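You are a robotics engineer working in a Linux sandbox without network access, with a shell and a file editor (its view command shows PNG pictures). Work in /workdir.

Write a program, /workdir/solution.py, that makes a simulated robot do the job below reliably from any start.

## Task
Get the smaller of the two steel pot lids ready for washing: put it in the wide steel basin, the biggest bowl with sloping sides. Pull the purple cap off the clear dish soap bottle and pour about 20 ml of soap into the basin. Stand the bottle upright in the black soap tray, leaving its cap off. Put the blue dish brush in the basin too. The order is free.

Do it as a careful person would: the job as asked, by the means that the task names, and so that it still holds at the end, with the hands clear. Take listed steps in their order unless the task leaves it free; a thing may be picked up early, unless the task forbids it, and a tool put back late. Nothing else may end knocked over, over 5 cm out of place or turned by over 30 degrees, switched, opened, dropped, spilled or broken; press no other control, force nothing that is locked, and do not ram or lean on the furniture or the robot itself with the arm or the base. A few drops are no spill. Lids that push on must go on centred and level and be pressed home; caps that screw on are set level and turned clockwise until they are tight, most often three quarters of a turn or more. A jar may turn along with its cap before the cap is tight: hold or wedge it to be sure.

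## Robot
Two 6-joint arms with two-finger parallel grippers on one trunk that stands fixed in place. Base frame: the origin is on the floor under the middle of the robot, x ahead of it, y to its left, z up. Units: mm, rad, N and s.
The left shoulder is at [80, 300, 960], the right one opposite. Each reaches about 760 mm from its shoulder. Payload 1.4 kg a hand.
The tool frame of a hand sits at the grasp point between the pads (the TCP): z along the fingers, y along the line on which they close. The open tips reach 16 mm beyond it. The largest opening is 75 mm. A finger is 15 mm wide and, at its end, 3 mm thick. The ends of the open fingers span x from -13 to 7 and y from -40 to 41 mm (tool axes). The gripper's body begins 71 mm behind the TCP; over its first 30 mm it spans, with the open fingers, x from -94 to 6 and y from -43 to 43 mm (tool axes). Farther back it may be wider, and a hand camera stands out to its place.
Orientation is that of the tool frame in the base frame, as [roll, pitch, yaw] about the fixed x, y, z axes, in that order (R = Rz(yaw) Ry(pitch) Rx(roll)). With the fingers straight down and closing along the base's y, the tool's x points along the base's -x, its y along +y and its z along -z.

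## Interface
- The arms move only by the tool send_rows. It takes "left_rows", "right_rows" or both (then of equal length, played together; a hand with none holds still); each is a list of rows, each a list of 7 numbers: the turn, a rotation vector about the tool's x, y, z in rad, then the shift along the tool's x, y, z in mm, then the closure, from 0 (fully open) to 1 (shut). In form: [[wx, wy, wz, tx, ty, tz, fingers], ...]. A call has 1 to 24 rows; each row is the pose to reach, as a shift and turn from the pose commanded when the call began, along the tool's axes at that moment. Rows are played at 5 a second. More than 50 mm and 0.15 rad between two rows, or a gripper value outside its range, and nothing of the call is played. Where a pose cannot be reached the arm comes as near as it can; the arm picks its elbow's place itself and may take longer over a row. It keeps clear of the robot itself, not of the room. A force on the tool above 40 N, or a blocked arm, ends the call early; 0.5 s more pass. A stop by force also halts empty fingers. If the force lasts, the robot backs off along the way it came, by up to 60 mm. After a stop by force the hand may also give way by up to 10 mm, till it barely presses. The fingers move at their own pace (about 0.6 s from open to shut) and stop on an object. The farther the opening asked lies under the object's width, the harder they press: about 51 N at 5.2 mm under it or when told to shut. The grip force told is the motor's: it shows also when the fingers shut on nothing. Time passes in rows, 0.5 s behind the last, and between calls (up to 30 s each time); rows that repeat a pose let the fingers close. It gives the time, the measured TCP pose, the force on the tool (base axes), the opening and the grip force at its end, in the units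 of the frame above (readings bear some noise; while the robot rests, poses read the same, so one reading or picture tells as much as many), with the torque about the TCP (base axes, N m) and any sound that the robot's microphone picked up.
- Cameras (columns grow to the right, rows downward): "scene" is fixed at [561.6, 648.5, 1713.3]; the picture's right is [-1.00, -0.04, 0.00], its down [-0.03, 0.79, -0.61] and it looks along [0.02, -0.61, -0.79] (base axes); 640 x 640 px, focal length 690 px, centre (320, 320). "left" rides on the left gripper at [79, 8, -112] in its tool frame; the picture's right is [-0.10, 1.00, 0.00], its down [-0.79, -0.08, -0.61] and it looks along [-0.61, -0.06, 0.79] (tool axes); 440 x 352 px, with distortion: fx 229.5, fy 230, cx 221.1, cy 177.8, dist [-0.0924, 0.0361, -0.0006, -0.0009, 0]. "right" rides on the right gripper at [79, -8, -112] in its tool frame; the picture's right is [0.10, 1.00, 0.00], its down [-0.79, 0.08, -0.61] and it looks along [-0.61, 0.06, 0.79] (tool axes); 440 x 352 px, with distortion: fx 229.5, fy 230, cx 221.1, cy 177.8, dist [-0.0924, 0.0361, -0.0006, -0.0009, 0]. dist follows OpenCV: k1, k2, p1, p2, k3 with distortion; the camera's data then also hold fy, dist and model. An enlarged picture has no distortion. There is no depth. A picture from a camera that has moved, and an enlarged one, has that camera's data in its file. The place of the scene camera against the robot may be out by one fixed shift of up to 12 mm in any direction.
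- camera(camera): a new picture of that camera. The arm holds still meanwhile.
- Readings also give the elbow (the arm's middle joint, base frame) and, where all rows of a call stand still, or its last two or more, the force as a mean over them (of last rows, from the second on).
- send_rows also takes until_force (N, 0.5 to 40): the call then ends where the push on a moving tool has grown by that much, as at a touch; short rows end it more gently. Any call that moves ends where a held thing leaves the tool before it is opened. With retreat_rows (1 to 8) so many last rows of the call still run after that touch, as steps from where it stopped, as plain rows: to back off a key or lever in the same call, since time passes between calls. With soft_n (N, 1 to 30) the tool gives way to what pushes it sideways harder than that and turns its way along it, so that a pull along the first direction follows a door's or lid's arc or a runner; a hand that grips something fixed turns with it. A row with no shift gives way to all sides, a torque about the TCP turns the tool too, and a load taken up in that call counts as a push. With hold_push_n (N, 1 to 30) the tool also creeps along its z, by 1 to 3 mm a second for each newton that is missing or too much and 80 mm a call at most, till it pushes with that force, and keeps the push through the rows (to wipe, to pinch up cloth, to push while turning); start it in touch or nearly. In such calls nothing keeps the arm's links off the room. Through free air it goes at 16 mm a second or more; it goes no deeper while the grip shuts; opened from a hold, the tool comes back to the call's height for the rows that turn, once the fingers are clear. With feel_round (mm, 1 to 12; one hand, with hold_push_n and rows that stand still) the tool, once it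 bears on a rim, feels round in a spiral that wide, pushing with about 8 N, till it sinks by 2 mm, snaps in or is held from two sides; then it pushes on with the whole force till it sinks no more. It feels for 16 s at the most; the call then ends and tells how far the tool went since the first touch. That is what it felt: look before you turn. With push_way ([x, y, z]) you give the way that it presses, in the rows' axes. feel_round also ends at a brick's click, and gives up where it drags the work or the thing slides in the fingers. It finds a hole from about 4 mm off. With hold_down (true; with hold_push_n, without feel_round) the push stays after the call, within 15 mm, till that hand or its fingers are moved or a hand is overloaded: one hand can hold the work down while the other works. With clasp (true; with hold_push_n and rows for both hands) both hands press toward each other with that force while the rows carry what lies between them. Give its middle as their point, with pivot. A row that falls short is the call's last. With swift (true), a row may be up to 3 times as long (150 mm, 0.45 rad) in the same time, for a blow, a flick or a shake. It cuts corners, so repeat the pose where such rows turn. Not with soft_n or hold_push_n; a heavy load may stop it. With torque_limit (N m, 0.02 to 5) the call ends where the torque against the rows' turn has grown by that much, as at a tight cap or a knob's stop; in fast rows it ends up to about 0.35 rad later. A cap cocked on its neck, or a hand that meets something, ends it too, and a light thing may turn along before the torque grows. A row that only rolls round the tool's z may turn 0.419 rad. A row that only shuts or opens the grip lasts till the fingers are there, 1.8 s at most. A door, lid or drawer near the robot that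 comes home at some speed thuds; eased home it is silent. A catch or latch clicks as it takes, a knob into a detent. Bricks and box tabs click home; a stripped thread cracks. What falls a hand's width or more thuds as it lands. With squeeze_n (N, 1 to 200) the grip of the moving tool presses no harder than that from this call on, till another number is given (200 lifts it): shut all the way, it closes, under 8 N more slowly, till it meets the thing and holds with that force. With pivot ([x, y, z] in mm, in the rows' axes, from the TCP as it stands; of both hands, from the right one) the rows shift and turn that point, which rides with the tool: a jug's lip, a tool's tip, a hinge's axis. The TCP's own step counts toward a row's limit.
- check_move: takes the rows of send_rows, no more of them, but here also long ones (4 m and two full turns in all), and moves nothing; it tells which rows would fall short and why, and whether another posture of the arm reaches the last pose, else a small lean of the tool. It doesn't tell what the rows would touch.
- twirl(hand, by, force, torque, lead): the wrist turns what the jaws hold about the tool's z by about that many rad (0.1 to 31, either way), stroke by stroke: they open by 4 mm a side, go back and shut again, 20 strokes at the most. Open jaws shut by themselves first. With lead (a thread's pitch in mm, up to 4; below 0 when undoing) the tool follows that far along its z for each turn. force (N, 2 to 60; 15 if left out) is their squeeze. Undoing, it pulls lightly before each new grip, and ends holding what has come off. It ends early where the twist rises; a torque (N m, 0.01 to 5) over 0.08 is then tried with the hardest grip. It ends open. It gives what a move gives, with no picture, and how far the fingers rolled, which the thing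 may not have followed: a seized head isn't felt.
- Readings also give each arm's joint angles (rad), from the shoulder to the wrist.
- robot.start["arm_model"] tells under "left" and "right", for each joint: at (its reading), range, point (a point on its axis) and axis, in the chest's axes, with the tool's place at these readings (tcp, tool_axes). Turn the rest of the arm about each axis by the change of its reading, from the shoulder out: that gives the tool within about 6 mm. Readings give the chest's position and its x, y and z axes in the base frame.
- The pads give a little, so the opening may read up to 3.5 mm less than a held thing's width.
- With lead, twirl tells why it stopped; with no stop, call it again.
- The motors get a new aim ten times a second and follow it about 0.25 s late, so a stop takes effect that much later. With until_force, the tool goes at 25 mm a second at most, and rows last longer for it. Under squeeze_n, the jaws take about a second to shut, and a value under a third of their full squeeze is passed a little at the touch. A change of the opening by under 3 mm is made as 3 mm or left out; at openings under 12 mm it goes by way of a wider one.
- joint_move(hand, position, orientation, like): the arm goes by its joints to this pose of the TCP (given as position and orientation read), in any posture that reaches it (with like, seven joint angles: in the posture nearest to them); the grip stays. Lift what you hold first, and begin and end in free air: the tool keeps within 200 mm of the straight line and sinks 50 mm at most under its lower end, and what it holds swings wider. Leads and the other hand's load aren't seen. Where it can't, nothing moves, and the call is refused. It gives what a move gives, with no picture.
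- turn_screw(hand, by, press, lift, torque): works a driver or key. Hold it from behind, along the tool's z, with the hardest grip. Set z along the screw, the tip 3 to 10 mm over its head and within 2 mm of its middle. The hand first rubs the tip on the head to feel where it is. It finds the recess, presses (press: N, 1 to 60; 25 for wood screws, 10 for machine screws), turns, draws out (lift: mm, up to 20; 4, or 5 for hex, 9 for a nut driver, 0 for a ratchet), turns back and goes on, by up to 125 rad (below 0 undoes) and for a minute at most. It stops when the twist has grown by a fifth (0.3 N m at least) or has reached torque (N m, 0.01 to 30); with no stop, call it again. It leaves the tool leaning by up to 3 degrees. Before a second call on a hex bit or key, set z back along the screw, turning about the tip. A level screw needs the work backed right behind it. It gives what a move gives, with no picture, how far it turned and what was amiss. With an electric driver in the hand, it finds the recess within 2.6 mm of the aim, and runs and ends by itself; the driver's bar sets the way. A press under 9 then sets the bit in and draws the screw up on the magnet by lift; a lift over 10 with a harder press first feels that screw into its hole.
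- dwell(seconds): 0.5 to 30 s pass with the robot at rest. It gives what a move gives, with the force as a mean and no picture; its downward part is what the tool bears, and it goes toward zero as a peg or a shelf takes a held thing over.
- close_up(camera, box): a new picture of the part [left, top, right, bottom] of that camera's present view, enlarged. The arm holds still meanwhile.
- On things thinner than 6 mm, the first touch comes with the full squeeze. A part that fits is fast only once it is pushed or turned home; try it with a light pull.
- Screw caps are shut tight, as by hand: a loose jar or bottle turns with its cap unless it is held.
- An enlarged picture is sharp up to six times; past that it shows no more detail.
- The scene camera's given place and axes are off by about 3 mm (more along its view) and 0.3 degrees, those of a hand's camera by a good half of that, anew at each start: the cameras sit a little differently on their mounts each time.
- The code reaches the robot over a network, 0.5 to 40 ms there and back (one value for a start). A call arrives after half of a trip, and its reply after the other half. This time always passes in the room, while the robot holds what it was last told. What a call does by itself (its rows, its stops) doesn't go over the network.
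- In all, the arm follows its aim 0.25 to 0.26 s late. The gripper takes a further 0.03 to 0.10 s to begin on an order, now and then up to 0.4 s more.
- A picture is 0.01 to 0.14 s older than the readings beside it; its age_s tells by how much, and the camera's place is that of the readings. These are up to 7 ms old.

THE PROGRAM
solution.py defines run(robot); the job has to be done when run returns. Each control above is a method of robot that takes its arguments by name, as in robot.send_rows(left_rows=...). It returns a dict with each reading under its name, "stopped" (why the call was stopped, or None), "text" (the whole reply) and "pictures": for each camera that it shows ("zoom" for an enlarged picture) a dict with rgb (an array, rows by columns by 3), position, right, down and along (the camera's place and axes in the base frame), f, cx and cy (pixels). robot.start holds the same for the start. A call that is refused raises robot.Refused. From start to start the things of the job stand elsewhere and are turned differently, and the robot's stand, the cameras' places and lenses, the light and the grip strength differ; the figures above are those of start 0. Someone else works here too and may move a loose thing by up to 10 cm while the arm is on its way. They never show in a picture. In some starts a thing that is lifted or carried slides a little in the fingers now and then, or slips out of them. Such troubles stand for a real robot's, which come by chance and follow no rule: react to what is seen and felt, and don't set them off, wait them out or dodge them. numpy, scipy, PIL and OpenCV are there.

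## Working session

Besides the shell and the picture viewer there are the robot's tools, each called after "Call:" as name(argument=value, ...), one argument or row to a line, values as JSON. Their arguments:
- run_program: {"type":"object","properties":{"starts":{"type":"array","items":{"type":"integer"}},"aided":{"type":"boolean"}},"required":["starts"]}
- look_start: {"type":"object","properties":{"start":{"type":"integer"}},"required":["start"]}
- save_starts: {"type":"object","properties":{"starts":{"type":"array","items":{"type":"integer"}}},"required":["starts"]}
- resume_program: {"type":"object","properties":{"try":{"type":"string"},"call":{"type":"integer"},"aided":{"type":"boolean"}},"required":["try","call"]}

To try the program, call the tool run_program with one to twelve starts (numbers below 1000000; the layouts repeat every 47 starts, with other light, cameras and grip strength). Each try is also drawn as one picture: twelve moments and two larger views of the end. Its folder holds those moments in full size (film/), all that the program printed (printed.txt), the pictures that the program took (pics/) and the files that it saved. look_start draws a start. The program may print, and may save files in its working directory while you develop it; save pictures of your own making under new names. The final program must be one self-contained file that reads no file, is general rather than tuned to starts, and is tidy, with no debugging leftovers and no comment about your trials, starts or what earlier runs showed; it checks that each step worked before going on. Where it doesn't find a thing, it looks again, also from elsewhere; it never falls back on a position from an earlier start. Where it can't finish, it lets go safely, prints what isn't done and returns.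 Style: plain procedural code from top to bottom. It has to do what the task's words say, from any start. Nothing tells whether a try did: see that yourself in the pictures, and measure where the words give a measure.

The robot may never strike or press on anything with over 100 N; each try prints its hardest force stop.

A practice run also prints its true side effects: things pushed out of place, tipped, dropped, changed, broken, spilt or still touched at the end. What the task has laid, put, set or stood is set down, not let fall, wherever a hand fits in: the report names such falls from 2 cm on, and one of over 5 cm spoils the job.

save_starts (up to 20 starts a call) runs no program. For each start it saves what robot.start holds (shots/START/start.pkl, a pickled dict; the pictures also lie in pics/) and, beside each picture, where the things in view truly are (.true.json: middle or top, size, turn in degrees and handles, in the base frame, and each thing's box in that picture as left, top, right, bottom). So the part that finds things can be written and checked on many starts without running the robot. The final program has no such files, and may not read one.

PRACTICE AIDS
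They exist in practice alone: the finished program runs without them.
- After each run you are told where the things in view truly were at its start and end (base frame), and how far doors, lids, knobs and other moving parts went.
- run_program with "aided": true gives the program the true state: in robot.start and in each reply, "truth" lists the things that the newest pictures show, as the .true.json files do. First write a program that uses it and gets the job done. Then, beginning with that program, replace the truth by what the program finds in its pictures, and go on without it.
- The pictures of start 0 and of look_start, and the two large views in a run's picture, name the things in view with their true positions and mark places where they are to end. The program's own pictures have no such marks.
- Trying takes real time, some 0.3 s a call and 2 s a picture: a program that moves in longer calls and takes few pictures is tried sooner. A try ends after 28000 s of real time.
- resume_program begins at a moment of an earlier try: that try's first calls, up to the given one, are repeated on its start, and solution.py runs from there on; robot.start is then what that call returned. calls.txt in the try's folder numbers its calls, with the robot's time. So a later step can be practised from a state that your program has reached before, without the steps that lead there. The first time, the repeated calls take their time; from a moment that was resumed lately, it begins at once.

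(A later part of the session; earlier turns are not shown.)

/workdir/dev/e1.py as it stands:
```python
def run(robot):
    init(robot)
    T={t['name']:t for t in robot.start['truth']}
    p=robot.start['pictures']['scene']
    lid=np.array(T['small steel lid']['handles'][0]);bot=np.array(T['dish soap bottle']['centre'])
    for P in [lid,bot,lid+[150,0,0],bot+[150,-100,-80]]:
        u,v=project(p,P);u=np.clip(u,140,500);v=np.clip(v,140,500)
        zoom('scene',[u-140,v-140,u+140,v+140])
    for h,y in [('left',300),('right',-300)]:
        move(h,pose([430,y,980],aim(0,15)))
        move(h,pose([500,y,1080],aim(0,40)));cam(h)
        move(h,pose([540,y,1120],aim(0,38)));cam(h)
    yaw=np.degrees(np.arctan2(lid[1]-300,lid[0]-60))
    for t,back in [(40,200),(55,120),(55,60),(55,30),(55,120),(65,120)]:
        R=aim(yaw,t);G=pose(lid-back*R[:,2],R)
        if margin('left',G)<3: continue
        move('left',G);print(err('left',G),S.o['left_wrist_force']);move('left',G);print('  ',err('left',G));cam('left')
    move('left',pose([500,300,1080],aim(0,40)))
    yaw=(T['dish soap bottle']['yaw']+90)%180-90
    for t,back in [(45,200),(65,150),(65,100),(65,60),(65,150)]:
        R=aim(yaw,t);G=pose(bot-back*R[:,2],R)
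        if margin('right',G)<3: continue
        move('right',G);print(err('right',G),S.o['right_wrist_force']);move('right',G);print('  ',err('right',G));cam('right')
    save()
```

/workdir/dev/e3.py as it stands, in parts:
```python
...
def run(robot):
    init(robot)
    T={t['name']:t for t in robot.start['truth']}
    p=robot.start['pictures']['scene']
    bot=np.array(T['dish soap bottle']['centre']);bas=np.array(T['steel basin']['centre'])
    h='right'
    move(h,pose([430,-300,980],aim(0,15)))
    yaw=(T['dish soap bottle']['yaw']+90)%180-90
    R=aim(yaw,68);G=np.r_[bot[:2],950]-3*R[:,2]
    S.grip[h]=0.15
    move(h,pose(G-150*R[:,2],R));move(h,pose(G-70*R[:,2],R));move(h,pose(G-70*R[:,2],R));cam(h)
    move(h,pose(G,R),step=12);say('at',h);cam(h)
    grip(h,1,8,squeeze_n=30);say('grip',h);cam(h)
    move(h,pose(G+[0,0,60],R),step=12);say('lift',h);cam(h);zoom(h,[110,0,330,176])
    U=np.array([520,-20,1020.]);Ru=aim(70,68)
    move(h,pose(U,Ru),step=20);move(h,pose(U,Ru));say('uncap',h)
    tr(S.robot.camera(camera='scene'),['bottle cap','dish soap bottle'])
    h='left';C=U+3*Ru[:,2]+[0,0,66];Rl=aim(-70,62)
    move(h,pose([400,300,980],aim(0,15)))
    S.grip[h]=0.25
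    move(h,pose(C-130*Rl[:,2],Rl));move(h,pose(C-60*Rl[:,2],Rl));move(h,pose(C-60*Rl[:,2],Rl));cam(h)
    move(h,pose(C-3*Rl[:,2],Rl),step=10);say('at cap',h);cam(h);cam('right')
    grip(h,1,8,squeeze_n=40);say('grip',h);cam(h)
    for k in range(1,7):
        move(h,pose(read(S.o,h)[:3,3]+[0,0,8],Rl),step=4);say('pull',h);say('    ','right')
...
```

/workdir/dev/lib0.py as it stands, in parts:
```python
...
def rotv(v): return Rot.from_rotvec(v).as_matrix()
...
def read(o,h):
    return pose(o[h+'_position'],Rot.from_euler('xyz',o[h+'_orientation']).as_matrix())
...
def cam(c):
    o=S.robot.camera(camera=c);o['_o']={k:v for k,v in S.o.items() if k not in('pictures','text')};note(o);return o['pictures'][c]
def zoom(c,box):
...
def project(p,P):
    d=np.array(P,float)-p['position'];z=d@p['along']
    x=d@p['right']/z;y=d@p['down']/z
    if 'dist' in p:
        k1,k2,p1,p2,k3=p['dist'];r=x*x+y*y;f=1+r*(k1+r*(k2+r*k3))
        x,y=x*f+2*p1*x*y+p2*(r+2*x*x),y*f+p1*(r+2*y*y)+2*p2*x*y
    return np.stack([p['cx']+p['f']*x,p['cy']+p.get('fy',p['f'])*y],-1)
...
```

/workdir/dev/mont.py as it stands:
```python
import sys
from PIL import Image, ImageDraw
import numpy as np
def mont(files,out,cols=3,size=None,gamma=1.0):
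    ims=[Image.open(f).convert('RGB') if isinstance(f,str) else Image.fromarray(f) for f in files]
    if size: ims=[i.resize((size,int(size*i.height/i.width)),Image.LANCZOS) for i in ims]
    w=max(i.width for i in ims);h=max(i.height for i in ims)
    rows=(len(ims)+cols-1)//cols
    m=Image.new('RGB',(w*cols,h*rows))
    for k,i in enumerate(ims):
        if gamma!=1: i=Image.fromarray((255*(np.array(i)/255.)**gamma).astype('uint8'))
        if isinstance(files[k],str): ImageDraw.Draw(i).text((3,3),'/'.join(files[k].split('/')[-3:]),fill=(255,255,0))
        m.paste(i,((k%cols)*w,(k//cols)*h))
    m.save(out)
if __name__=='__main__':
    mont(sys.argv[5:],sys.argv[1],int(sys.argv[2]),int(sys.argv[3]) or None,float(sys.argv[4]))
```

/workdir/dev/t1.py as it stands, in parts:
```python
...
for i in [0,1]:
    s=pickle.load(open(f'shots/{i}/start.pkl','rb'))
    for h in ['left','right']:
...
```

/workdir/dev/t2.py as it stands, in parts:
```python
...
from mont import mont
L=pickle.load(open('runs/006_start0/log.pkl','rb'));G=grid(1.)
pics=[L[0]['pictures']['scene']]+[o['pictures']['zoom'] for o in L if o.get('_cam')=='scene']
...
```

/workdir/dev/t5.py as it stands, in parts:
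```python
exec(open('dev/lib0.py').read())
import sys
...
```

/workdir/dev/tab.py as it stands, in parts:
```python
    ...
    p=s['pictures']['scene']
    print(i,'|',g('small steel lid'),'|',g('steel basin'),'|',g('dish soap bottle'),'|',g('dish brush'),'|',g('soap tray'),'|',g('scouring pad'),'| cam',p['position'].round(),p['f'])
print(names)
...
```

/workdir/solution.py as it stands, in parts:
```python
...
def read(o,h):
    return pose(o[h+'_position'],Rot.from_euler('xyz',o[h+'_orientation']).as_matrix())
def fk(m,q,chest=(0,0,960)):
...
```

View /workdir/view/a.png

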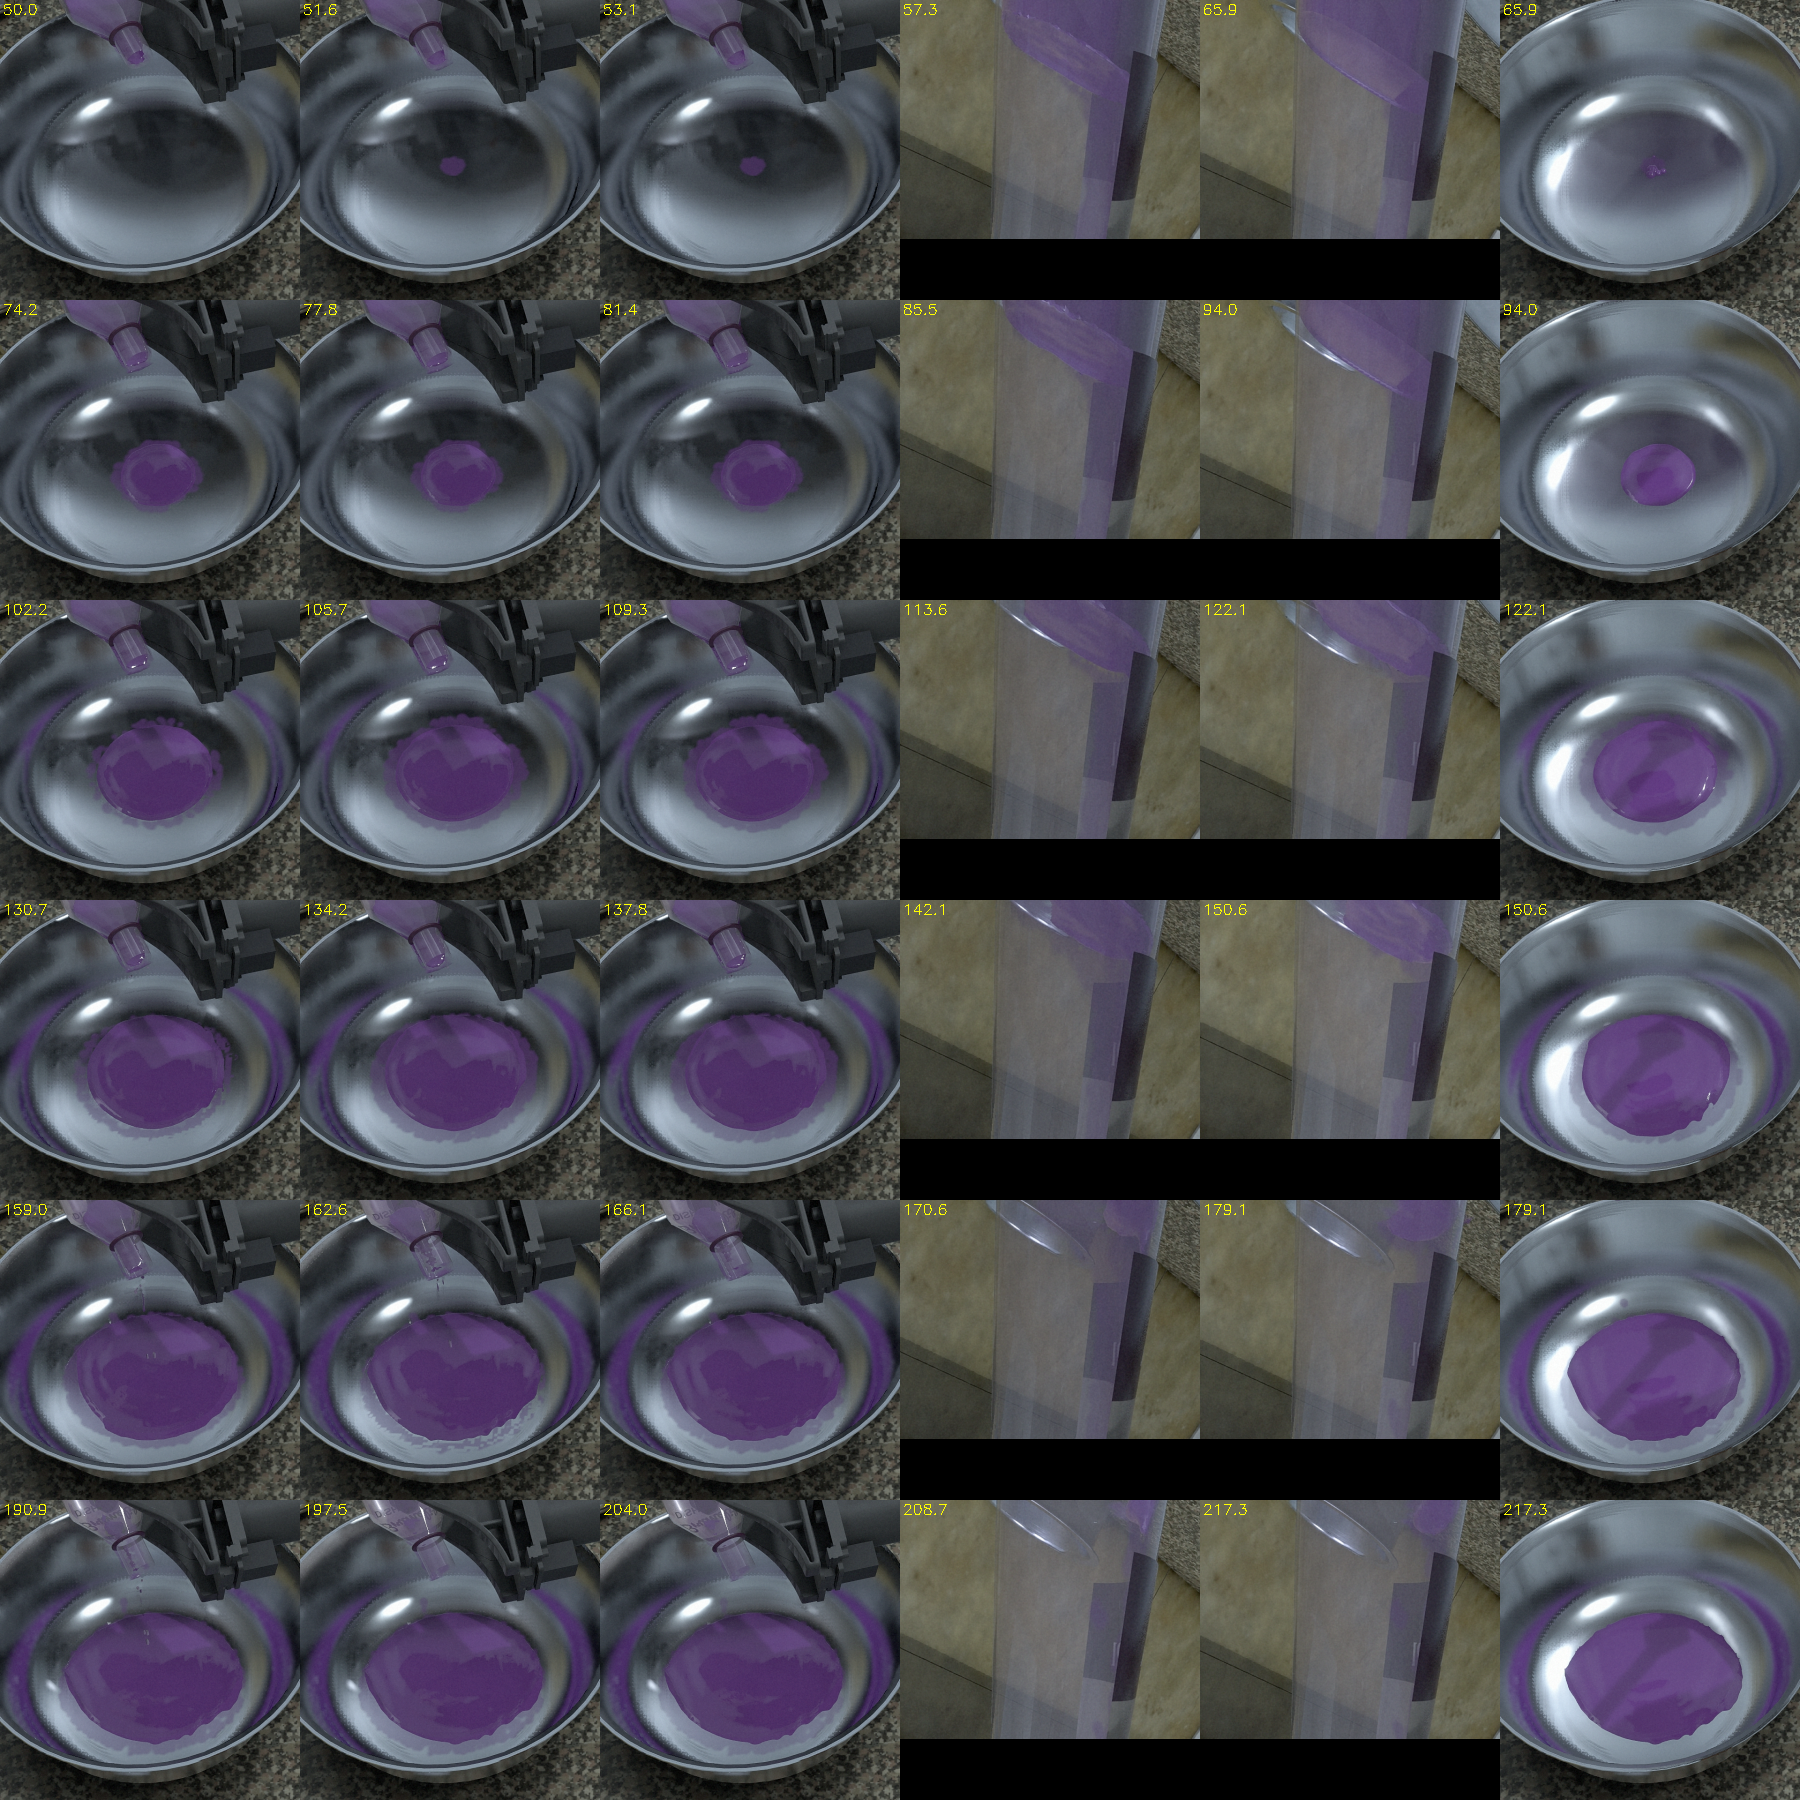

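```bash
cd /workdir; cat > dev/t7.py <<'E'
exec(open('dev/lib0.py').read())
from mont import mont
import json
from PIL import Image
def load(f):
    p=json.load(open(f+'.json'));p={k:(np.array(v) if isinstance(v,list) else v) for k,v in p.items()};p['rgb']=np.array(Image.open(f+'.png').convert('RGB'));return p
def plane(p,O,ex,ey,ra,rb,s,step=10,g=0.6):
    a,b=np.meshgrid(np.arange(ra[0],ra[1],1/s),np.arange(rb[1],rb[0],-1/s))
    uv=project(p,np.array(O)+a[...,None]*ex+b[...,None]*ey).astype('float32')
    im=(255*(cv2.remap(p['rgb'],uv[...,0],uv[...,1],cv2.INTER_CUBIC)/255.)**g).astype('uint8')
    ov=im.copy()
    for t in range(int(np.ceil(ra[0]/step))*step,ra[1],step):
        x=int((t-ra[0])*s);cv2.line(ov,(x,0),(x,9999),(255,255,0) if t==0 else (0,220,220),1);cv2.putText(im,str(t),(x+1,10),0,.33,(255,255,0))
    for t in range(int(np.ceil(rb[0]/step))*step,rb[1],step):
        y=int((rb[1]-t)*s);cv2.line(ov,(0,y),(9999,y),(255,255,0) if t==0 else (0,220,220),1);cv2.putText(im,str(t),(1,y-1),0,.33,(255,255,0))
    return cv2.addWeighted(im,.65,ov,.35,0)
if __name__=='__main__':
    X,Y,Z=np.eye(3)
    ims=[]
    p=load('runs/006_start0/pics/028_left');ims.append(plane(p,[653,311,860],Y,Z,(-50,50),(0,70),7))
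    p=load('runs/005_start3/pics/002_zoom');ims.append(plane(p,[720,-130,860],X,Z,(-140,140),(-40,70),3))
    p=load('runs/005_start15/pics/001_zoom');ims.append(plane(p,[648,-110,860],rotv([0,0,.33])@X,Z,(-50,50),(-25,185),3))
    L=pickle.load(open('runs/006_start0/log.pkl','rb'));p=[o['pictures']['zoom'] for o in L if o.get('_cam')=='scene'][1]
    ims.append(plane(p,[675,-319,894],X,Y,(-180,180),(-120,190),2.2,20))
    mont(ims,'view/a.png',2)
E
python3 dev/t7.py
```

```text
(no output)
```

View /workdir/view/a.png

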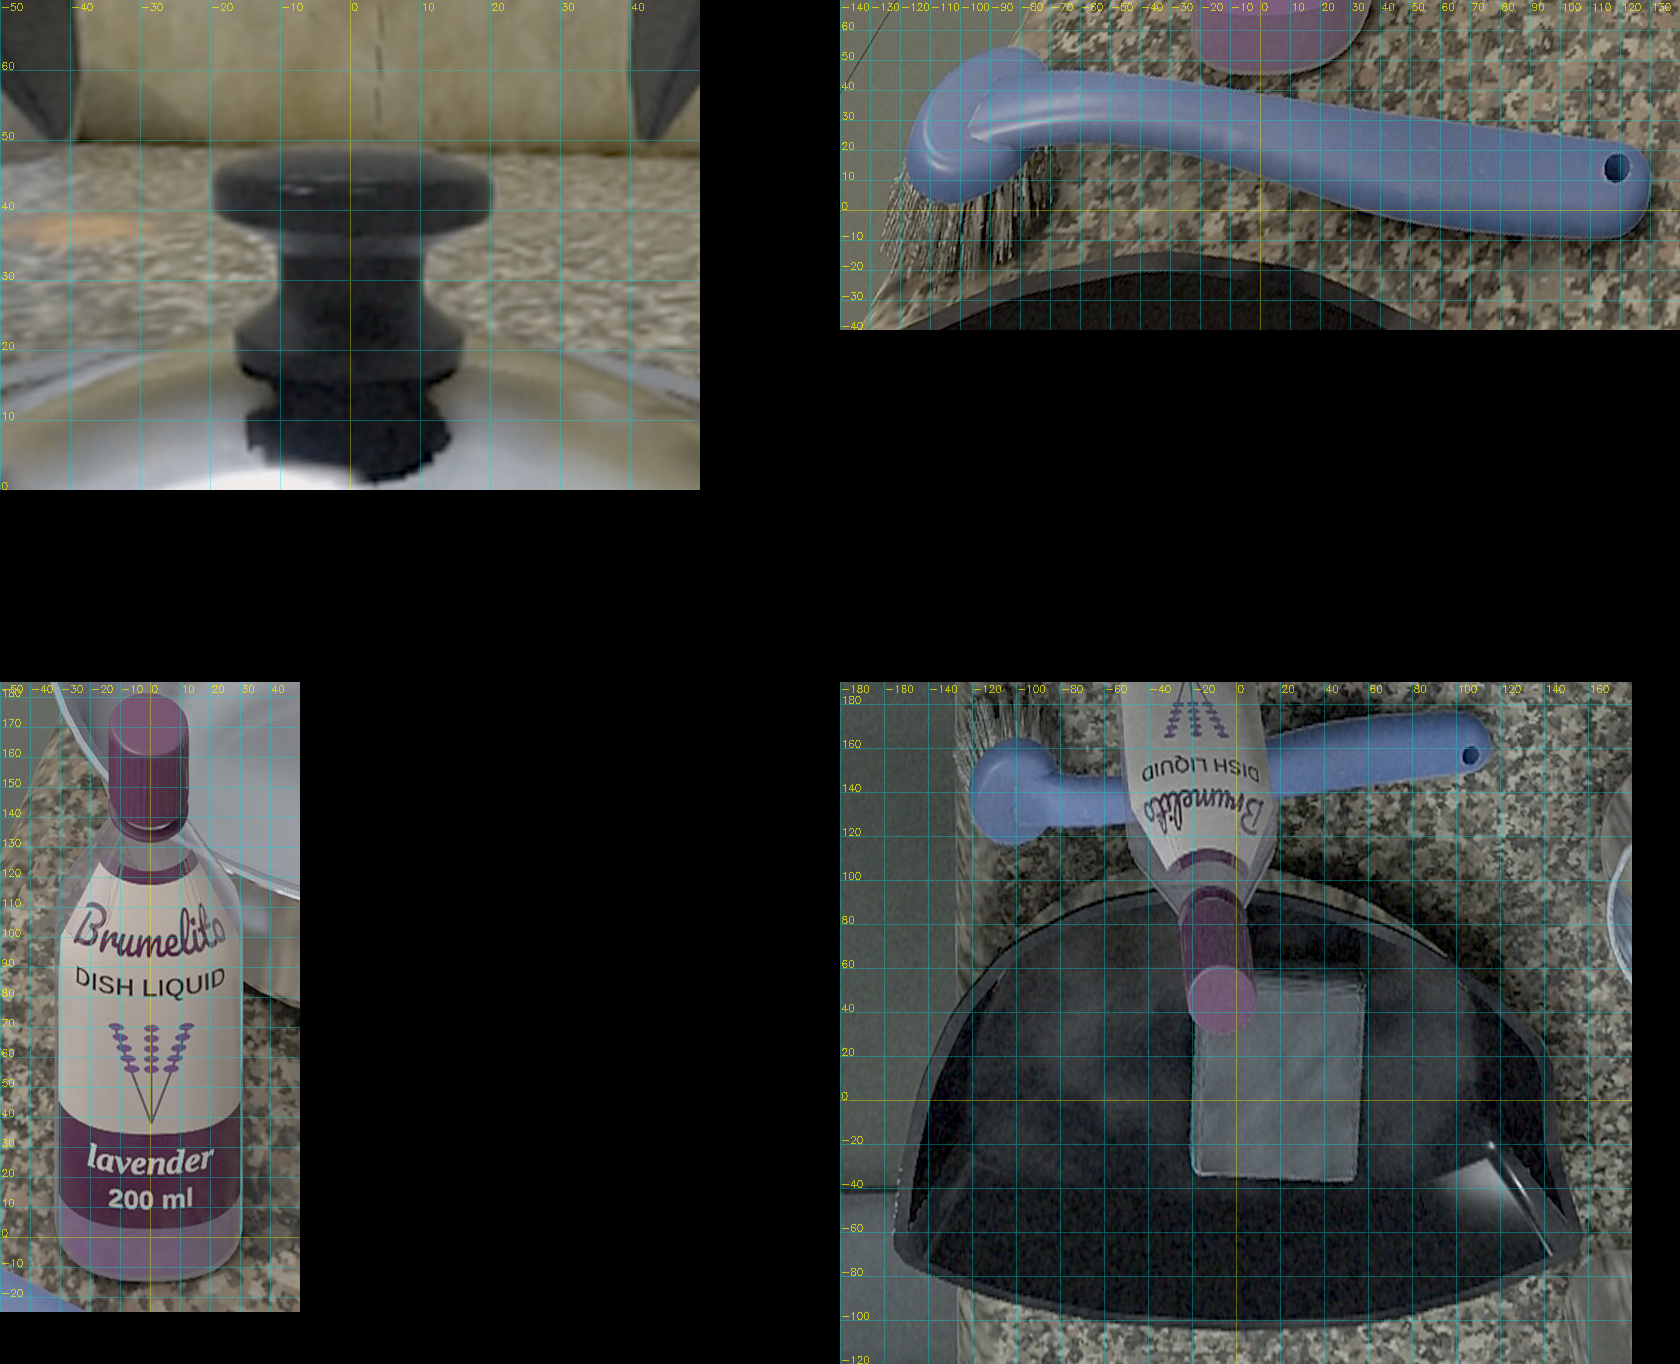

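```bash
mkdir -p /workdir/src; cd /workdir
cat > src/a_head.py <<'E'
"""Soap into the steel basin, the open bottle into the tray, the small lid and the brush into the basin."""
from types import SimpleNamespace

import cv2
import numpy as np
from scipy.spatial.transform import Rotation

# Sizes in mm. Heights are in the base frame.
COUNTER = 860
RIM_HEIGHT, RIM_RADIUS, FLOOR_HEIGHT = COUNTER + 91, 128, COUNTER + 5
KNOB_HEIGHT, LID_RADIUS = COUNTER + 48, 83
CAP_HEIGHT = COUNTER + 155
HEAD_HEIGHT = COUNTER + 29
TRAY_HEIGHT, PAD_HEIGHT = COUNTER + 34, COUNTER + 16
WORK_AREA = np.array([[470.0, -520.0], [900.0, 640.0]])
UP = np.array([0.0, 0.0, 1.0])
SIDE = {"left": 1, "right": -1}


class Trouble(Exception):
    """A step cannot go on."""


# ---------------------------------------------------------------- geometry

def turn(vector):
    return Rotation.from_rotvec(vector).as_matrix()


def turn_vector(matrix):
    return Rotation.from_matrix(matrix).as_rotvec()


def spin(yaw):
    return turn(np.radians(yaw) * UP)


def heading(vector):
    return np.degrees(np.arctan2(vector[1], vector[0]))


def wrap(angle, period=360):
    return (angle + period / 2) % period - period / 2


def unit(vector):
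    return vector / np.linalg.norm(vector)


def gap(a, b):
    """Distance in plan view."""
    return np.linalg.norm((np.asarray(a) - b)[..., :2], axis=-1)


def pose(point, axes):
    result = np.eye(4)
    result[:3, :3], result[:3, 3] = axes, point
    return result


def aim(yaw, tilt, roll=0):
    """Tool axes with the fingers heading to yaw, tilted up from straight down, and rolled (degrees)."""
    return spin(yaw) @ turn([0, -np.radians(tilt), 0]) @ np.diag([-1.0, 1.0, -1.0]) @ spin(roll)


def to_base(frame, points):
    return np.asarray(points) @ frame[:3, :3].T + frame[:3, 3]


def to_frame(frame, points):
    return (np.asarray(points) - frame[:3, 3]) @ frame[:3, :3]


def raised(frame, by):
    return pose(frame[:3, 3] + by * UP, frame[:3, :3])


def backed(frame, by):
    return pose(frame[:3, 3] - by * frame[:3, 2], frame[:3, :3])


def holding(point, axes, in_tool):
    """The tool pose that brings a point riding with the tool to this place."""
    return pose(point - axes @ in_tool, axes)


def bearing(hand, point):
    return heading(point - np.array([60, 300 * SIDE[hand], 0]))


def slack(hand, frame):
    """How far a tool pose lies inside the arm's reach (mm) and the wrist's ranges (degrees)."""
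    wrist = to_base(frame, [-44, 0, -166.5]) - [60, 300 * SIDE[hand], 960]
    into_plane = spin(-heading(wrist))
    wrist, axes = into_plane @ wrist, into_plane @ frame[:3, :3]
    fingers = axes[:, 2]
    tilt = np.arctan2(fingers[0], -fingers[2])
    out, up = wrist[0] - 20 - 74 * np.sin(tilt), wrist[2] + 74 * np.cos(tilt)
    stretch = np.hypot(out, up)
    forearm = np.arctan2(up, out) - np.arccos(min(1, (stretch ** 2 + 252.3 ** 2 - 264 ** 2) / (2 * stretch * 252.3)))
    unrolled = np.array([-np.cos(tilt), 0, -np.sin(tilt)])
    roll = np.arctan2(np.cross(unrolled, axes[:, 0]) @ fingers, unrolled @ axes[:, 0])
    angles = np.degrees([1.329 + forearm - tilt, np.arcsin(fingers[1]), roll])
    return min(516 - stretch, *(np.array([88, 88, 118]) - np.abs(angles)))


E
cat > src/b_vision.py <<'E'
# ---------------------------------------------------------------- shapes: lists of convex parts

def ring(rx, ry, z, power=2.0):
    a = np.linspace(0, 2 * np.pi, 32, endpoint=False)
    x, y = (np.sign(w) * np.abs(w) ** (2 / power) for w in (np.cos(a), np.sin(a)))
    return np.c_[rx * x, ry * y, np.full(32, z)]


def loft(rings):
    return [np.vstack(pair) for pair in zip(rings, rings[1:])]


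def lathe(profile):
    return loft([ring(r, r, z) for r, z in profile])


def turned(shape, axes):
    return [part @ axes.T for part in shape]


KNOB = lathe([(16, -23), (16.5, -20), (10.3, -14), (10.3, -9), (14, -5.5), (19.8, -3), (19.8, 1.5), (17, 4), (8, 5)])
CAP = lathe([(13.5, -16), (13.5, 11), (12.5, 12)])
# The brush lies along +x from the middle of its head: x, half width, half thickness, z.
BRUSH_SPINE = np.array([[5, 9, 5, 4], [25, 9.5, 6, 4.5], [50, 9.5, 6.5, 3], [75, 10.5, 7, -0.5], [100, 11.5, 7.5, -6],
                        [135, 13, 8, -13], [165, 13.5, 8, -17], [205, 13, 7, -21], [218, 10, 5.5, -22], [225, 3, 2, -22]])
HANDLE = loft([ring(w, t, 0)[:, [2, 0, 1]] + [x, 0, z] for x, w, t, z in BRUSH_SPINE])
HEAD = lathe([(22, -7), (24, -4), (24, 1), (20, 5), (10, 7)])
BRUSH = HEAD + HANDLE
TRAY_RIM = np.array([[-157, -65], [-147, -8], [-135, 32], [-110, 66], [-60, 91], [0, 100], [60, 87], [100, 64], [141, 26],
                     [159, -63], [142, -75], [70, -95], [0, -101], [-70, -96], [-140, -79]], float)
TRAY = [np.c_[TRAY_RIM, np.zeros(len(TRAY_RIM))]]
PAD = loft([ring(37.5, 45, z, 20) for z in (-10, 0)])


# ---------------------------------------------------------------- pictures

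def project(pic, points):
    d = np.asarray(points, float) - pic["position"]
    depth = np.maximum(d @ pic["along"], 1e-3)
    x, y = np.clip(d @ pic["right"] / depth, -3, 3), np.clip(d @ pic["down"] / depth, -3, 3)
    if "dist" in pic:
        k1, k2, p1, p2, k3 = pic["dist"]
        r = x * x + y * y
        s = 1 + r * (k1 + r * (k2 + r * k3))
        x, y = x * s + 2 * p1 * x * y + p2 * (r + 2 * x * x), y * s + p1 * (r + 2 * y * y) + 2 * p2 * x * y
    return np.stack([pic["cx"] + pic["f"] * x, pic["cy"] + pic.get("fy", pic["f"]) * y], -1)


def at_height(pic, point, z):
    """Where the line of sight through a point meets a level plane."""
    ray = point - pic["position"]
    return pic["position"] + ray * (z - pic["position"][2]) / ray[..., 2:]


def blur(image, sigma):
    return cv2.GaussianBlur(image, (0, 0), sigma)


def sample(pic, points, step):
    """The log colours that a picture shows at a grid of points, step mm apart; NaN outside of it."""
    pixels = project(pic, points).astype(np.float32)
    per_step = step * pic["f"] / np.linalg.norm(points.mean((0, 1)) - pic["position"])
    image = blur(pic["rgb"].astype(np.float32), max(0.5, 0.45 * per_step))
    return np.log(8 + cv2.remap(image, pixels[..., 0], pixels[..., 1], cv2.INTER_LINEAR, borderValue=(np.nan,) * 3))


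def level_grid(corners, z, step):
    x, y = np.meshgrid(*(np.arange(lo, hi, step) for lo, hi in np.transpose(corners)))
    return np.dstack([x, y, np.full(x.shape, z)])


def ramp(value, low, high):
    return np.clip((value - low) / (high - low), 0, 1)


def purple(colour):
    r, g, b = np.moveaxis(colour, -1, 0)
    return ramp(np.minimum(r - g, b - g), 0.08, 0.34)


def blue(colour):
    r, g, b = np.moveaxis(colour, -1, 0)
    return ramp(np.minimum(b - g, 0.6 * (b - r) - np.maximum(r - g, 0)), 0.12, 0.32)


def dark(colour):
    return 1 - ramp(colour.mean(-1), 2.9, 4.7)


def light(colour):
    return ramp(colour.mean(-1), 2.6, 4.2)


def match(pic, shape, tint, guess, span, step, depths=(1.0,), band=6):
    """Lays a shape's outline over the tinted patch that fits it best within span of the guess.

    depths are the distances to try, as multiples of the guess's. Returns the shape's place and the fit, -1 to 1.
    """
    eye = pic["position"]
    distance, along = np.linalg.norm(guess - eye), unit(guess - eye)
    right = unit(np.cross(along, UP + 1e-3))
    down = np.cross(along, right)

    def flat(points):
        return (points - eye) @ np.c_[right, down] * (distance / step / ((points - eye) @ along))[:, None]

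    nearest = flat(np.vstack(shape) + eye + min(depths) * (guess - eye))
    low, high = np.floor(nearest.min(0) - 2 * band).astype(int), np.ceil(nearest.max(0) + 2 * band).astype(int)
    play = int(span / step) + 2
    u, v = np.meshgrid(*(np.arange(a - play, b + play) * step for a, b in zip(low, high)))
    image = tint(sample(pic, guess + u[..., None] * right + v[..., None] * down, step))
    seen = np.isfinite(image).astype(np.float32)
    image = np.nan_to_num(image).astype(np.float32)
    image = seen * (blur(image, 1) / (blur(seen, 1) + 1e-6) - blur(image, band) / (blur(seen, band) + 1e-6))
    fits, spots = [], []
    for depth in depths:
        mask = np.zeros(4 * (high - low)[::-1], np.uint8)
        for part in shape:
            corners = 4 * (flat(part + eye + depth * (guess - eye)) - low) + 1.5
            cv2.fillConvexPoly(mask, cv2.convexHull(np.round(16 * corners).astype(np.int32)), 255, cv2.LINE_8, 4)
        mask = cv2.resize(mask.astype(np.float32) / 255, None, fx=0.25, fy=0.25, interpolation=cv2.INTER_AREA)
        model = blur(mask, 1) - blur(mask, band)
        weight = blur(np.abs(model), band / 2)
        weight /= weight.max()
        common = cv2.matchTemplate(image, model * weight, cv2.TM_CCORR)
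        power = cv2.matchTemplate(image ** 2 + 5e-4, weight, cv2.TM_CCORR)
        fit = common / np.sqrt(power * (model ** 2 * weight).sum())
        row, col = np.add(np.unravel_index(fit[1:-1, 1:-1].argmax(), np.subtract(fit.shape, 2)), 1)
        fits.append(fit[row, col])
        spots.append([col + summit(fit[row, col - 1:col + 2]), row + summit(fit[row - 1:row + 2, col])])
    best = int(np.argmax(fits))
    index = best + (summit(fits[best - 1:best + 2]) if 0 < best < len(fits) - 1 else 0)
    depth, col, row = (np.interp(index, range(len(fits)), series) for series in (depths, *np.transpose(spots)))
    return eye + depth * (guess - eye + step * ((col - play) * right + (row - play) * down)), float(fits[best])


def summit(three):
    """Offset of a parabola's top from the middle one of three values."""
    a, b, c = three
    return float(np.clip((c - a) / (2 * max(2 * b - a - c, 1e-9)), -0.5, 0.5))


def peaks(score, grid, count, apart):
    score, found = np.nan_to_num(score, nan=-9), []
    for _ in range(count):
        index = np.unravel_index(score.argmax(), score.shape)
        found.append((grid[index], float(score[index])))
        score[gap(grid, grid[index]) < apart] = -9
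    return found


def roundness(pic, grid, radii):
    """For each point of a level grid, how well the edges at these radii run round it."""
    step = grid[0, 1, 0] - grid[0, 0, 0]
    edge = int(max(radii) / step) + 4
    wide = level_grid([grid[0, 0, :2] - edge * step, grid[-1, -1, :2] + (edge + 0.5) * step], grid[0, 0, 2], step)
    dy, dx = np.nan_to_num(np.gradient(blur(sample(pic, wide, step).mean(-1), 0.7)))
    ways = [blur(w, 1.0) for w in (dx * dx - dy * dy, 2 * dx * dy, dx * dx + dy * dy)]
    u, v = np.meshgrid(*[np.arange(-edge, edge + 1) * step] * 2)
    band = sum(np.exp(-0.5 * ((np.hypot(u, v) - r) / step) ** 2) for r in radii)
    angle = 2 * np.arctan2(v, u)
    return sum(cv2.matchTemplate((way / (ways[2] + 1e-3)).astype(np.float32),
                                 (band * wave / band.sum()).astype(np.float32), cv2.TM_CCORR)
               for way, wave in zip(ways, (np.cos(angle), np.sin(angle))))


def blobs(pic, tint, z, size):
    """A level grid over the work area, and how much a tinted patch of this size stands out at each point."""
    grid = level_grid(WORK_AREA, z, 3)
    image = tint(sample(pic, grid, 3))
    image = np.nan_to_num(image, nan=np.nanmedian(image) if np.isfinite(image).any() else 0)
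    return grid, blur(image, size / 12) - blur(image, size / 4)


def best_match(pic, shape, tint, guesses, yaws, span, step):
    """The best of several guesses and turns of a shape at a known height: place, yaw and fit."""
    tries = []
    for guess in guesses:
        for yaw in yaws:
            place, fit = match(pic, turned(shape, spin(yaw)), tint, guess, span, step)
            tries.append(SimpleNamespace(at=at_height(pic, place, guess[2]), yaw=yaw, fit=fit))
    return max(tries, key=lambda found: found.fit)


def best_turn(pic, shape, tint, guesses, yaws, span, step):
    rough = best_match(pic, shape, tint, guesses, yaws, span, 2 * step)
    return best_match(pic, shape, tint, [rough.at], rough.yaw + (yaws[1] - yaws[0]) * np.linspace(-0.6, 0.6, 7), 15, step)


# ---------------------------------------------------------------- finding things from afar

def spot_basin(pic):
    grid = level_grid(WORK_AREA, RIM_HEIGHT, 2)
    at, fit = peaks(roundness(pic, grid, [RIM_RADIUS - 2, RIM_RADIUS]), grid, 1, 0)[0]
    return SimpleNamespace(at=at, yaw=0, fit=fit)


def spot_lid(pic):
    grid = level_grid(WORK_AREA, COUNTER + 6, 2)
    tries = []
    for at, rings in peaks(roundness(pic, grid, [68, 75, 82]), grid, 4, 40):
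        found = best_match(pic, KNOB, dark, [np.r_[at[:2], KNOB_HEIGHT]], [0], 14, 1.5)
        found.parts = rings, found.fit
        found.fit = np.sqrt(max(rings, 0) * max(found.fit, 0))
        tries.append(found)
    return max(tries, key=lambda found: found.fit)


def spot_cap(pic, z=CAP_HEIGHT):
    grid, score = blobs(pic, purple, z, 30)
    return best_match(pic, CAP, purple, [at for at, _ in peaks(score, grid, 5, 30)], [0], 20, 1.2)


def spot_brush(pic):
    grid, score = blobs(pic, blue, HEAD_HEIGHT, 40)
    return best_turn(pic, BRUSH, blue, [peaks(score, grid, 1, 0)[0][0]], np.arange(-180, 180, 10), 230, 2)


def spot_tray(pic):
    grid, score = blobs(pic, dark, TRAY_HEIGHT, 200)
    return best_turn(pic, TRAY, dark, [at for at, _ in peaks(score, grid, 3, 150)], np.arange(-180, 180, 15), 120, 3)


def spot_pad(pic, tray):
    return best_turn(pic, PAD, light, [np.r_[tray.at[:2], PAD_HEIGHT]], np.arange(-90, 90, 15), 70, 1.5)


E
cat > dev/ev1.py <<'E'
import sys,pickle,json,time
exec(open('src/a_head.py').read()+open('src/b_vision.py').read())
np.set_printoptions(suppress=True,linewidth=200)
for i in eval(sys.argv[1]):
    s=pickle.load(open(f'shots/{i}/start.pkl','rb'));p=s['pictures']['scene']
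    T={t['name']:t for t in json.load(open(f'shots/{i}/pics/000_scene.true.json'))['things']}
    t0=time.time();out=[]
    def rep(f,n,off=0):
        out.append('%4d %4d y%4d %.2f'%(*(f.at[:2]-T[n]['centre'][:2]-np.array([off,0])),f.yaw,f.fit))
    rep(spot_basin(p),'steel basin');l=spot_lid(p);rep(l,'small steel lid');out[-1]+='(%.2f %.2f)'%l.parts
    rep(spot_cap(p),'bottle cap');rep(spot_brush(p),'dish brush',-100);t=spot_tray(p);rep(t,'soap tray');rep(spot_pad(p,t),'scouring pad')
    print('%2d'%i,'|'.join(out),'%.1fs'%(time.time()-t0))
E
python3 dev/ev1.py 'range(50)'
```

```text
 0    2   -4 y   0 0.88|   0   -2 y   0 0.75(0.82 0.68)|   1   -4 y   0 0.90|   6   -7 y   1 0.77|   3   -3 y   0 0.62|   1   -7 y  -3 0.78 3.9s
 1    4   -2 y   0 0.74|   4   -2 y   0 0.61(0.63 0.60)|   7  -12 y   0 0.90|   9   -7 y   0 0.74| -14   -1 y 159 0.55|   3  -10 y  -3 0.79 5.3s
 2   -4   -2 y   0 0.86|  -6    5 y   0 0.60(0.80 0.45)|  -3   -3 y   0 0.92|   0   -5 y   1 0.78|  -1    0 y   0 0.60|  -3   -3 y  -3 0.70 4.1s
 3    4   -6 y   0 0.76|   3   -8 y   0 0.50(0.39 0.64)|   1    3 y   0 0.71|   5    0 y   0 0.88|   9    1 y  -3 0.64|   1    1 y  -3 0.80 3.1s
 4    8    6 y   0 0.85|   7   15 y   0 0.58(0.74 0.46)|   7    2 y   0 0.87|  13    2 y   1 0.79|   8    7 y   0 0.61|   6    2 y  -3 0.78 3.5s
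 5    2    2 y   0 0.78|   0    1 y   0 0.75(0.83 0.68)|   0   -2 y   0 0.92|   5   -1 y   0 0.78|   0    0 y   0 0.67|   9   -8 y -96 0.59 2.8s
 6    6    2 y   0 0.85|   5    5 y   0 0.74(0.83 0.66)|   6   -3 y   0 0.88|  10   -3 y   1 0.79|   3    0 y   0 0.54|  12   -6 y  84 0.60 3.0s
 7    0   -6 y   0 0.84|   0   -3 y   0 0.74(0.83 0.65)|   1  -11 y   0 0.90|   5  -14 y   1 0.78|   0  -14 y   0 0.63|   8  -20 y -93 0.65 4.3s
 8   -8   -8 y   0 0.87|  -5   -4 y   0 0.70(0.82 0.61)|  -8  -13 y   0 0.83|  -5   -9 y   0 0.79| -10    2 y-141 0.47|  -3  -14 y -93 0.65 2.7s
 9    2   -4 y   0 0.90|   1   -4 y   0 0.68(0.78 0.59)|   0   -6 y   0 0.87|   4   -4 y   0 0.76|   7   -2 y-156 0.43|   0   -6 y  -3 0.78 2.6s
10   -4   -6 y   0 0.87|  -3   -1 y   0 0.70(0.82 0.59)|  -4  -12 y   0 0.83|   2  -14 y   1 0.80|  -4   -1 y-141 0.41|  -4  -16 y  -3 0.80 2.9s
11    5   -3 y   0 0.70|   3    0 y   0 0.47(0.33 0.67)|   2    1 y   0 0.86|   6    0 y   0 0.91|   3   -1 y   0 0.70|   2    0 y  -3 0.88 2.8s
12   -2   -4 y   0 0.75|  -3   -4 y   0 0.72(0.79 0.66)|  -3   -6 y   0 0.95|   1   -3 y   0 0.78|  -6   -1 y   0 0.65|  -3   -5 y  -3 0.83 3.1s
13    0   -2 y   0 0.88|   0   -4 y   0 0.73(0.82 0.64)|   0   -5 y   0 0.91|   4   -7 y   1 0.77|  -1   -1 y   0 0.57|   5  -10 y -93 0.55 2.6s
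14   -2  -10 y   0 0.74|  -8  -25 y   0 0.35(0.27 0.45)|   0   -2 y   0 0.88|  15   -9 y   1 0.61|  -2  -11 y   2 0.46|   0    0 y  -3 0.87 3.5s
15   -2    2 y   0 0.71|-113 -625 y   0 0.33(0.38 0.29)|  -3    6 y   0 0.87|   2    6 y   0 0.91|   0    4 y   0 0.68|  -2    5 y  -3 0.87 2.7s
16    0  -10 y   0 0.77| -12 -244 y   0 0.26(0.41 0.16)|   1   -3 y   0 0.90|   5   -2 y   0 0.93|   2   -8 y  -3 0.73|   1   -2 y  -3 0.88 2.5s
17   -8    2 y   0 0.87|  -9    2 y   0 0.76(0.82 0.71)|  -8   -3 y   0 0.92|  -2   -3 y   1 0.78|  -9    0 y   0 0.59|  -9   -4 y  -3 0.80 2.4s
18   -6    4 y   0 0.86|  -7    6 y   0 0.64(0.82 0.50)|  -4   -2 y   0 0.82|   0    0 y   0 0.71|  -5    7 y   0 0.52|   2   -1 y -93 0.60 3.3s
19   -2   12 y   0 0.66|  -2   13 y   0 0.55(0.53 0.57)|  -4   13 y   0 0.87|   0   17 y  -2 0.94|   7    7 y -12 0.52|  -4   12 y  -3 0.80 2.5s
20   -6   -4 y   0 0.86|  -6   -6 y   0 0.70(0.79 0.62)|  -4   -6 y   0 0.86|   0   -7 y   1 0.73|  -6   -1 y   0 0.62|   1   -8 y -93 0.63 3.7s
21   -4  -12 y   0 0.81|  -5   -2 y   0 0.61(0.80 0.47)|  -4  -22 y   0 0.88|   0  -18 y   0 0.74|  -3   -7 y-141 0.47|  -4  -22 y  -3 0.80 3.2s
22   14  -10 y   0 0.79|  11    2 y   0 0.60(0.80 0.45)|  13  -15 y   0 0.84|  17  -14 y   0 0.76|  22  -21 y-162 0.42|  19  -21 y -93 0.58 2.9s
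23    2   -8 y   0 0.68| -60 -172 y   0 0.28(0.51 0.16)|   0   -6 y   0 0.87|   7   -5 y   0 0.94|   2   -9 y   0 0.68|   2   -6 y  -3 0.88 2.6s
24   -4   -1 y   0 0.93|  -4   -2 y   0 0.69(0.89 0.54)|  -7  -11 y   0 0.79|  -2   -9 y   1 0.79|  39   -6 y-141 0.41|  -6  -11 y  -3 0.79 2.6s
25    4   -2 y   0 0.84|   4   -3 y   0 0.72(0.78 0.65)|   4   -3 y   0 0.89|   8   -6 y   1 0.76|   3   -1 y   0 0.63|   4   -5 y  -3 0.72 2.4s
26   -2   -4 y   0 0.69|  -2   -3 y   0 0.51(0.40 0.65)|  -3    0 y   0 0.82|   0   -1 y   0 0.92|   0   -5 y  -3 0.67|  -4   -1 y  -3 0.89 2.7s
27    0    0 y   0 0.90|   0   -2 y   0 0.71(0.83 0.61)|   1    0 y   0 0.85|   6   -3 y   1 0.78|   1    3 y   0 0.60|  10   -4 y  84 0.63 2.7s
28    6   -2 y   0 0.81|   5   -2 y   0 0.68(0.74 0.62)|   6   -8 y   0 0.84|  10   -8 y   1 0.74|   4   -6 y  -3 0.63|  12  -12 y -96 0.65 3.3s
29   -4   -4 y   0 0.93|  -3   -1 y   0 0.71(0.87 0.57)|  -6  -11 y   0 0.80|   0   -8 y   1 0.78|  -1    0 y   0 0.47|  -4   -8 y  -3 0.77 2.6s
30    0    8 y   0 0.51| -78 -633 y   0 0.37(0.38 0.35)|  -2   10 y   0 0.87|   3   10 y  -2 0.95|  10    1 y -12 0.54|   0    5 y  -3 0.83 3.8s
31    2   -2 y   0 0.87|   0    0 y   0 0.71(0.82 0.61)|   2   -5 y   0 0.89|   7   -7 y   1 0.77|   5   -3 y   0 0.60|   3   -7 y  -3 0.77 2.9s
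32   18    0 y   0 0.84|  15    6 y   0 0.64(0.82 0.50)|  16   -1 y   0 0.90|  22   -1 y   0 0.77|  30   -6 y-159 0.42|  18   -4 y  -6 0.66 3.6s
33   12   14 y   0 0.78|   9   12 y   0 0.64(0.70 0.58)|  13   11 y   0 0.68|  21   10 y   1 0.72|  11   13 y   0 0.57|  15   10 y  -3 0.82 2.7s
34    0   -2 y   0 0.75|   0   -4 y   0 0.66(0.65 0.68)|   5  -16 y   0 0.76|   7  -10 y  -2 0.65| -47    4 y 129 0.43|  12  -15 y -93 0.61 2.7s
35   -9    6 y   0 0.86|  -8   12 y   0 0.59(0.81 0.43)| -10   -2 y   0 0.88|  -4    2 y   1 0.79|  -6   18 y-144 0.50|  -4    0 y -96 0.68 2.4s
36   -8   -4 y   0 0.91|  -7    0 y   0 0.65(0.87 0.48)| -13  -18 y   0 0.81|  -6  -14 y   1 0.80|  29   -8 y   6 0.43| -11  -17 y  -3 0.80 3.4s
37  -10   -4 y   0 0.82| -15  -13 y   0 0.63(0.66 0.60)|  -8    0 y   0 0.93|  -3    0 y   0 0.87| -11   -1 y   0 0.69|  -9    0 y  -3 0.92 2.8s
38   -2   -2 y   0 0.85|  -6    1 y   0 0.67(0.78 0.58)|  -2   -5 y   0 0.76|   2   -8 y   1 0.80|  12  -11 y-159 0.40|  -1   -8 y  -3 0.69 2.4s
39   -6    2 y   0 0.87|  -7    9 y   0 0.62(0.80 0.47)|  -7    0 y   0 0.91|  -2   -2 y   1 0.77|   9   -6 y-168 0.44|  -7   -2 y  -3 0.81 3.1s
40   -8    6 y   0 0.88|  -8    5 y   0 0.70(0.79 0.62)|  -9    4 y   0 0.79|  -5    6 y   0 0.74|  -6   10 y   0 0.60| -10    5 y  -3 0.72 2.5s
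41   -7   -7 y   0 0.89|  -5   -4 y   0 0.70(0.81 0.60)|  -7   -9 y   0 0.89|  -1  -11 y   1 0.82|  -4   -3 y   0 0.53|  -8  -10 y  -3 0.82 2.4s
42    4    8 y   0 0.84|   1    9 y   0 0.67(0.76 0.59)|   2    4 y   0 0.73|   9    2 y   1 0.77|   7   10 y   0 0.60|   4    4 y  -3 0.73 2.3s
43    2    4 y   0 0.86|   2    6 y   0 0.76(0.77 0.74)|   1   -1 y   0 0.83|   5    1 y   0 0.76|  21   -8 y-168 0.45|   0   -2 y  -3 0.76 2.5s
44  -12    2 y   0 0.84| -12    9 y   0 0.59(0.80 0.44)| -12    0 y   0 0.88|  -7   -2 y   1 0.78| -11    2 y   0 0.62| -12   -1 y  -3 0.78 2.5s
45    6    8 y   0 0.68| -42 -604 y   0 0.32(0.40 0.25)|   2   10 y   0 0.87|   6   10 y   0 0.92|   5    6 y  -3 0.70|   2    9 y  -3 0.89 2.6s
46    6  -10 y   0 0.73|   4  -12 y   0 0.51(0.41 0.63)|   4   -3 y   0 0.83|   9   -1 y   0 0.93|   8  -10 y  -6 0.62|   4    0 y  -3 0.82 2.5s
47    8   -8 y   0 0.95|   5   -9 y   0 0.73(0.87 0.61)|   6  -12 y   0 0.80|  11  -13 y   1 0.79|  11   -6 y   0 0.45|   6  -11 y  -3 0.81 2.4s
48    6  -10 y   0 0.82|   6  -16 y   0 0.60(0.59 0.61)|   2   -3 y   0 0.76|   6    1 y  -2 0.91|  10  -11 y 156 0.47|   0    0 y  -3 0.79 2.5s
49  -12    6 y   0 0.90| -10    7 y   0 0.65(0.84 0.50)| -12    3 y   0 0.86|  -8    4 y   0 0.75| -13    8 y   0 0.60|  -7    0 y -96 0.58 2.5s
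```

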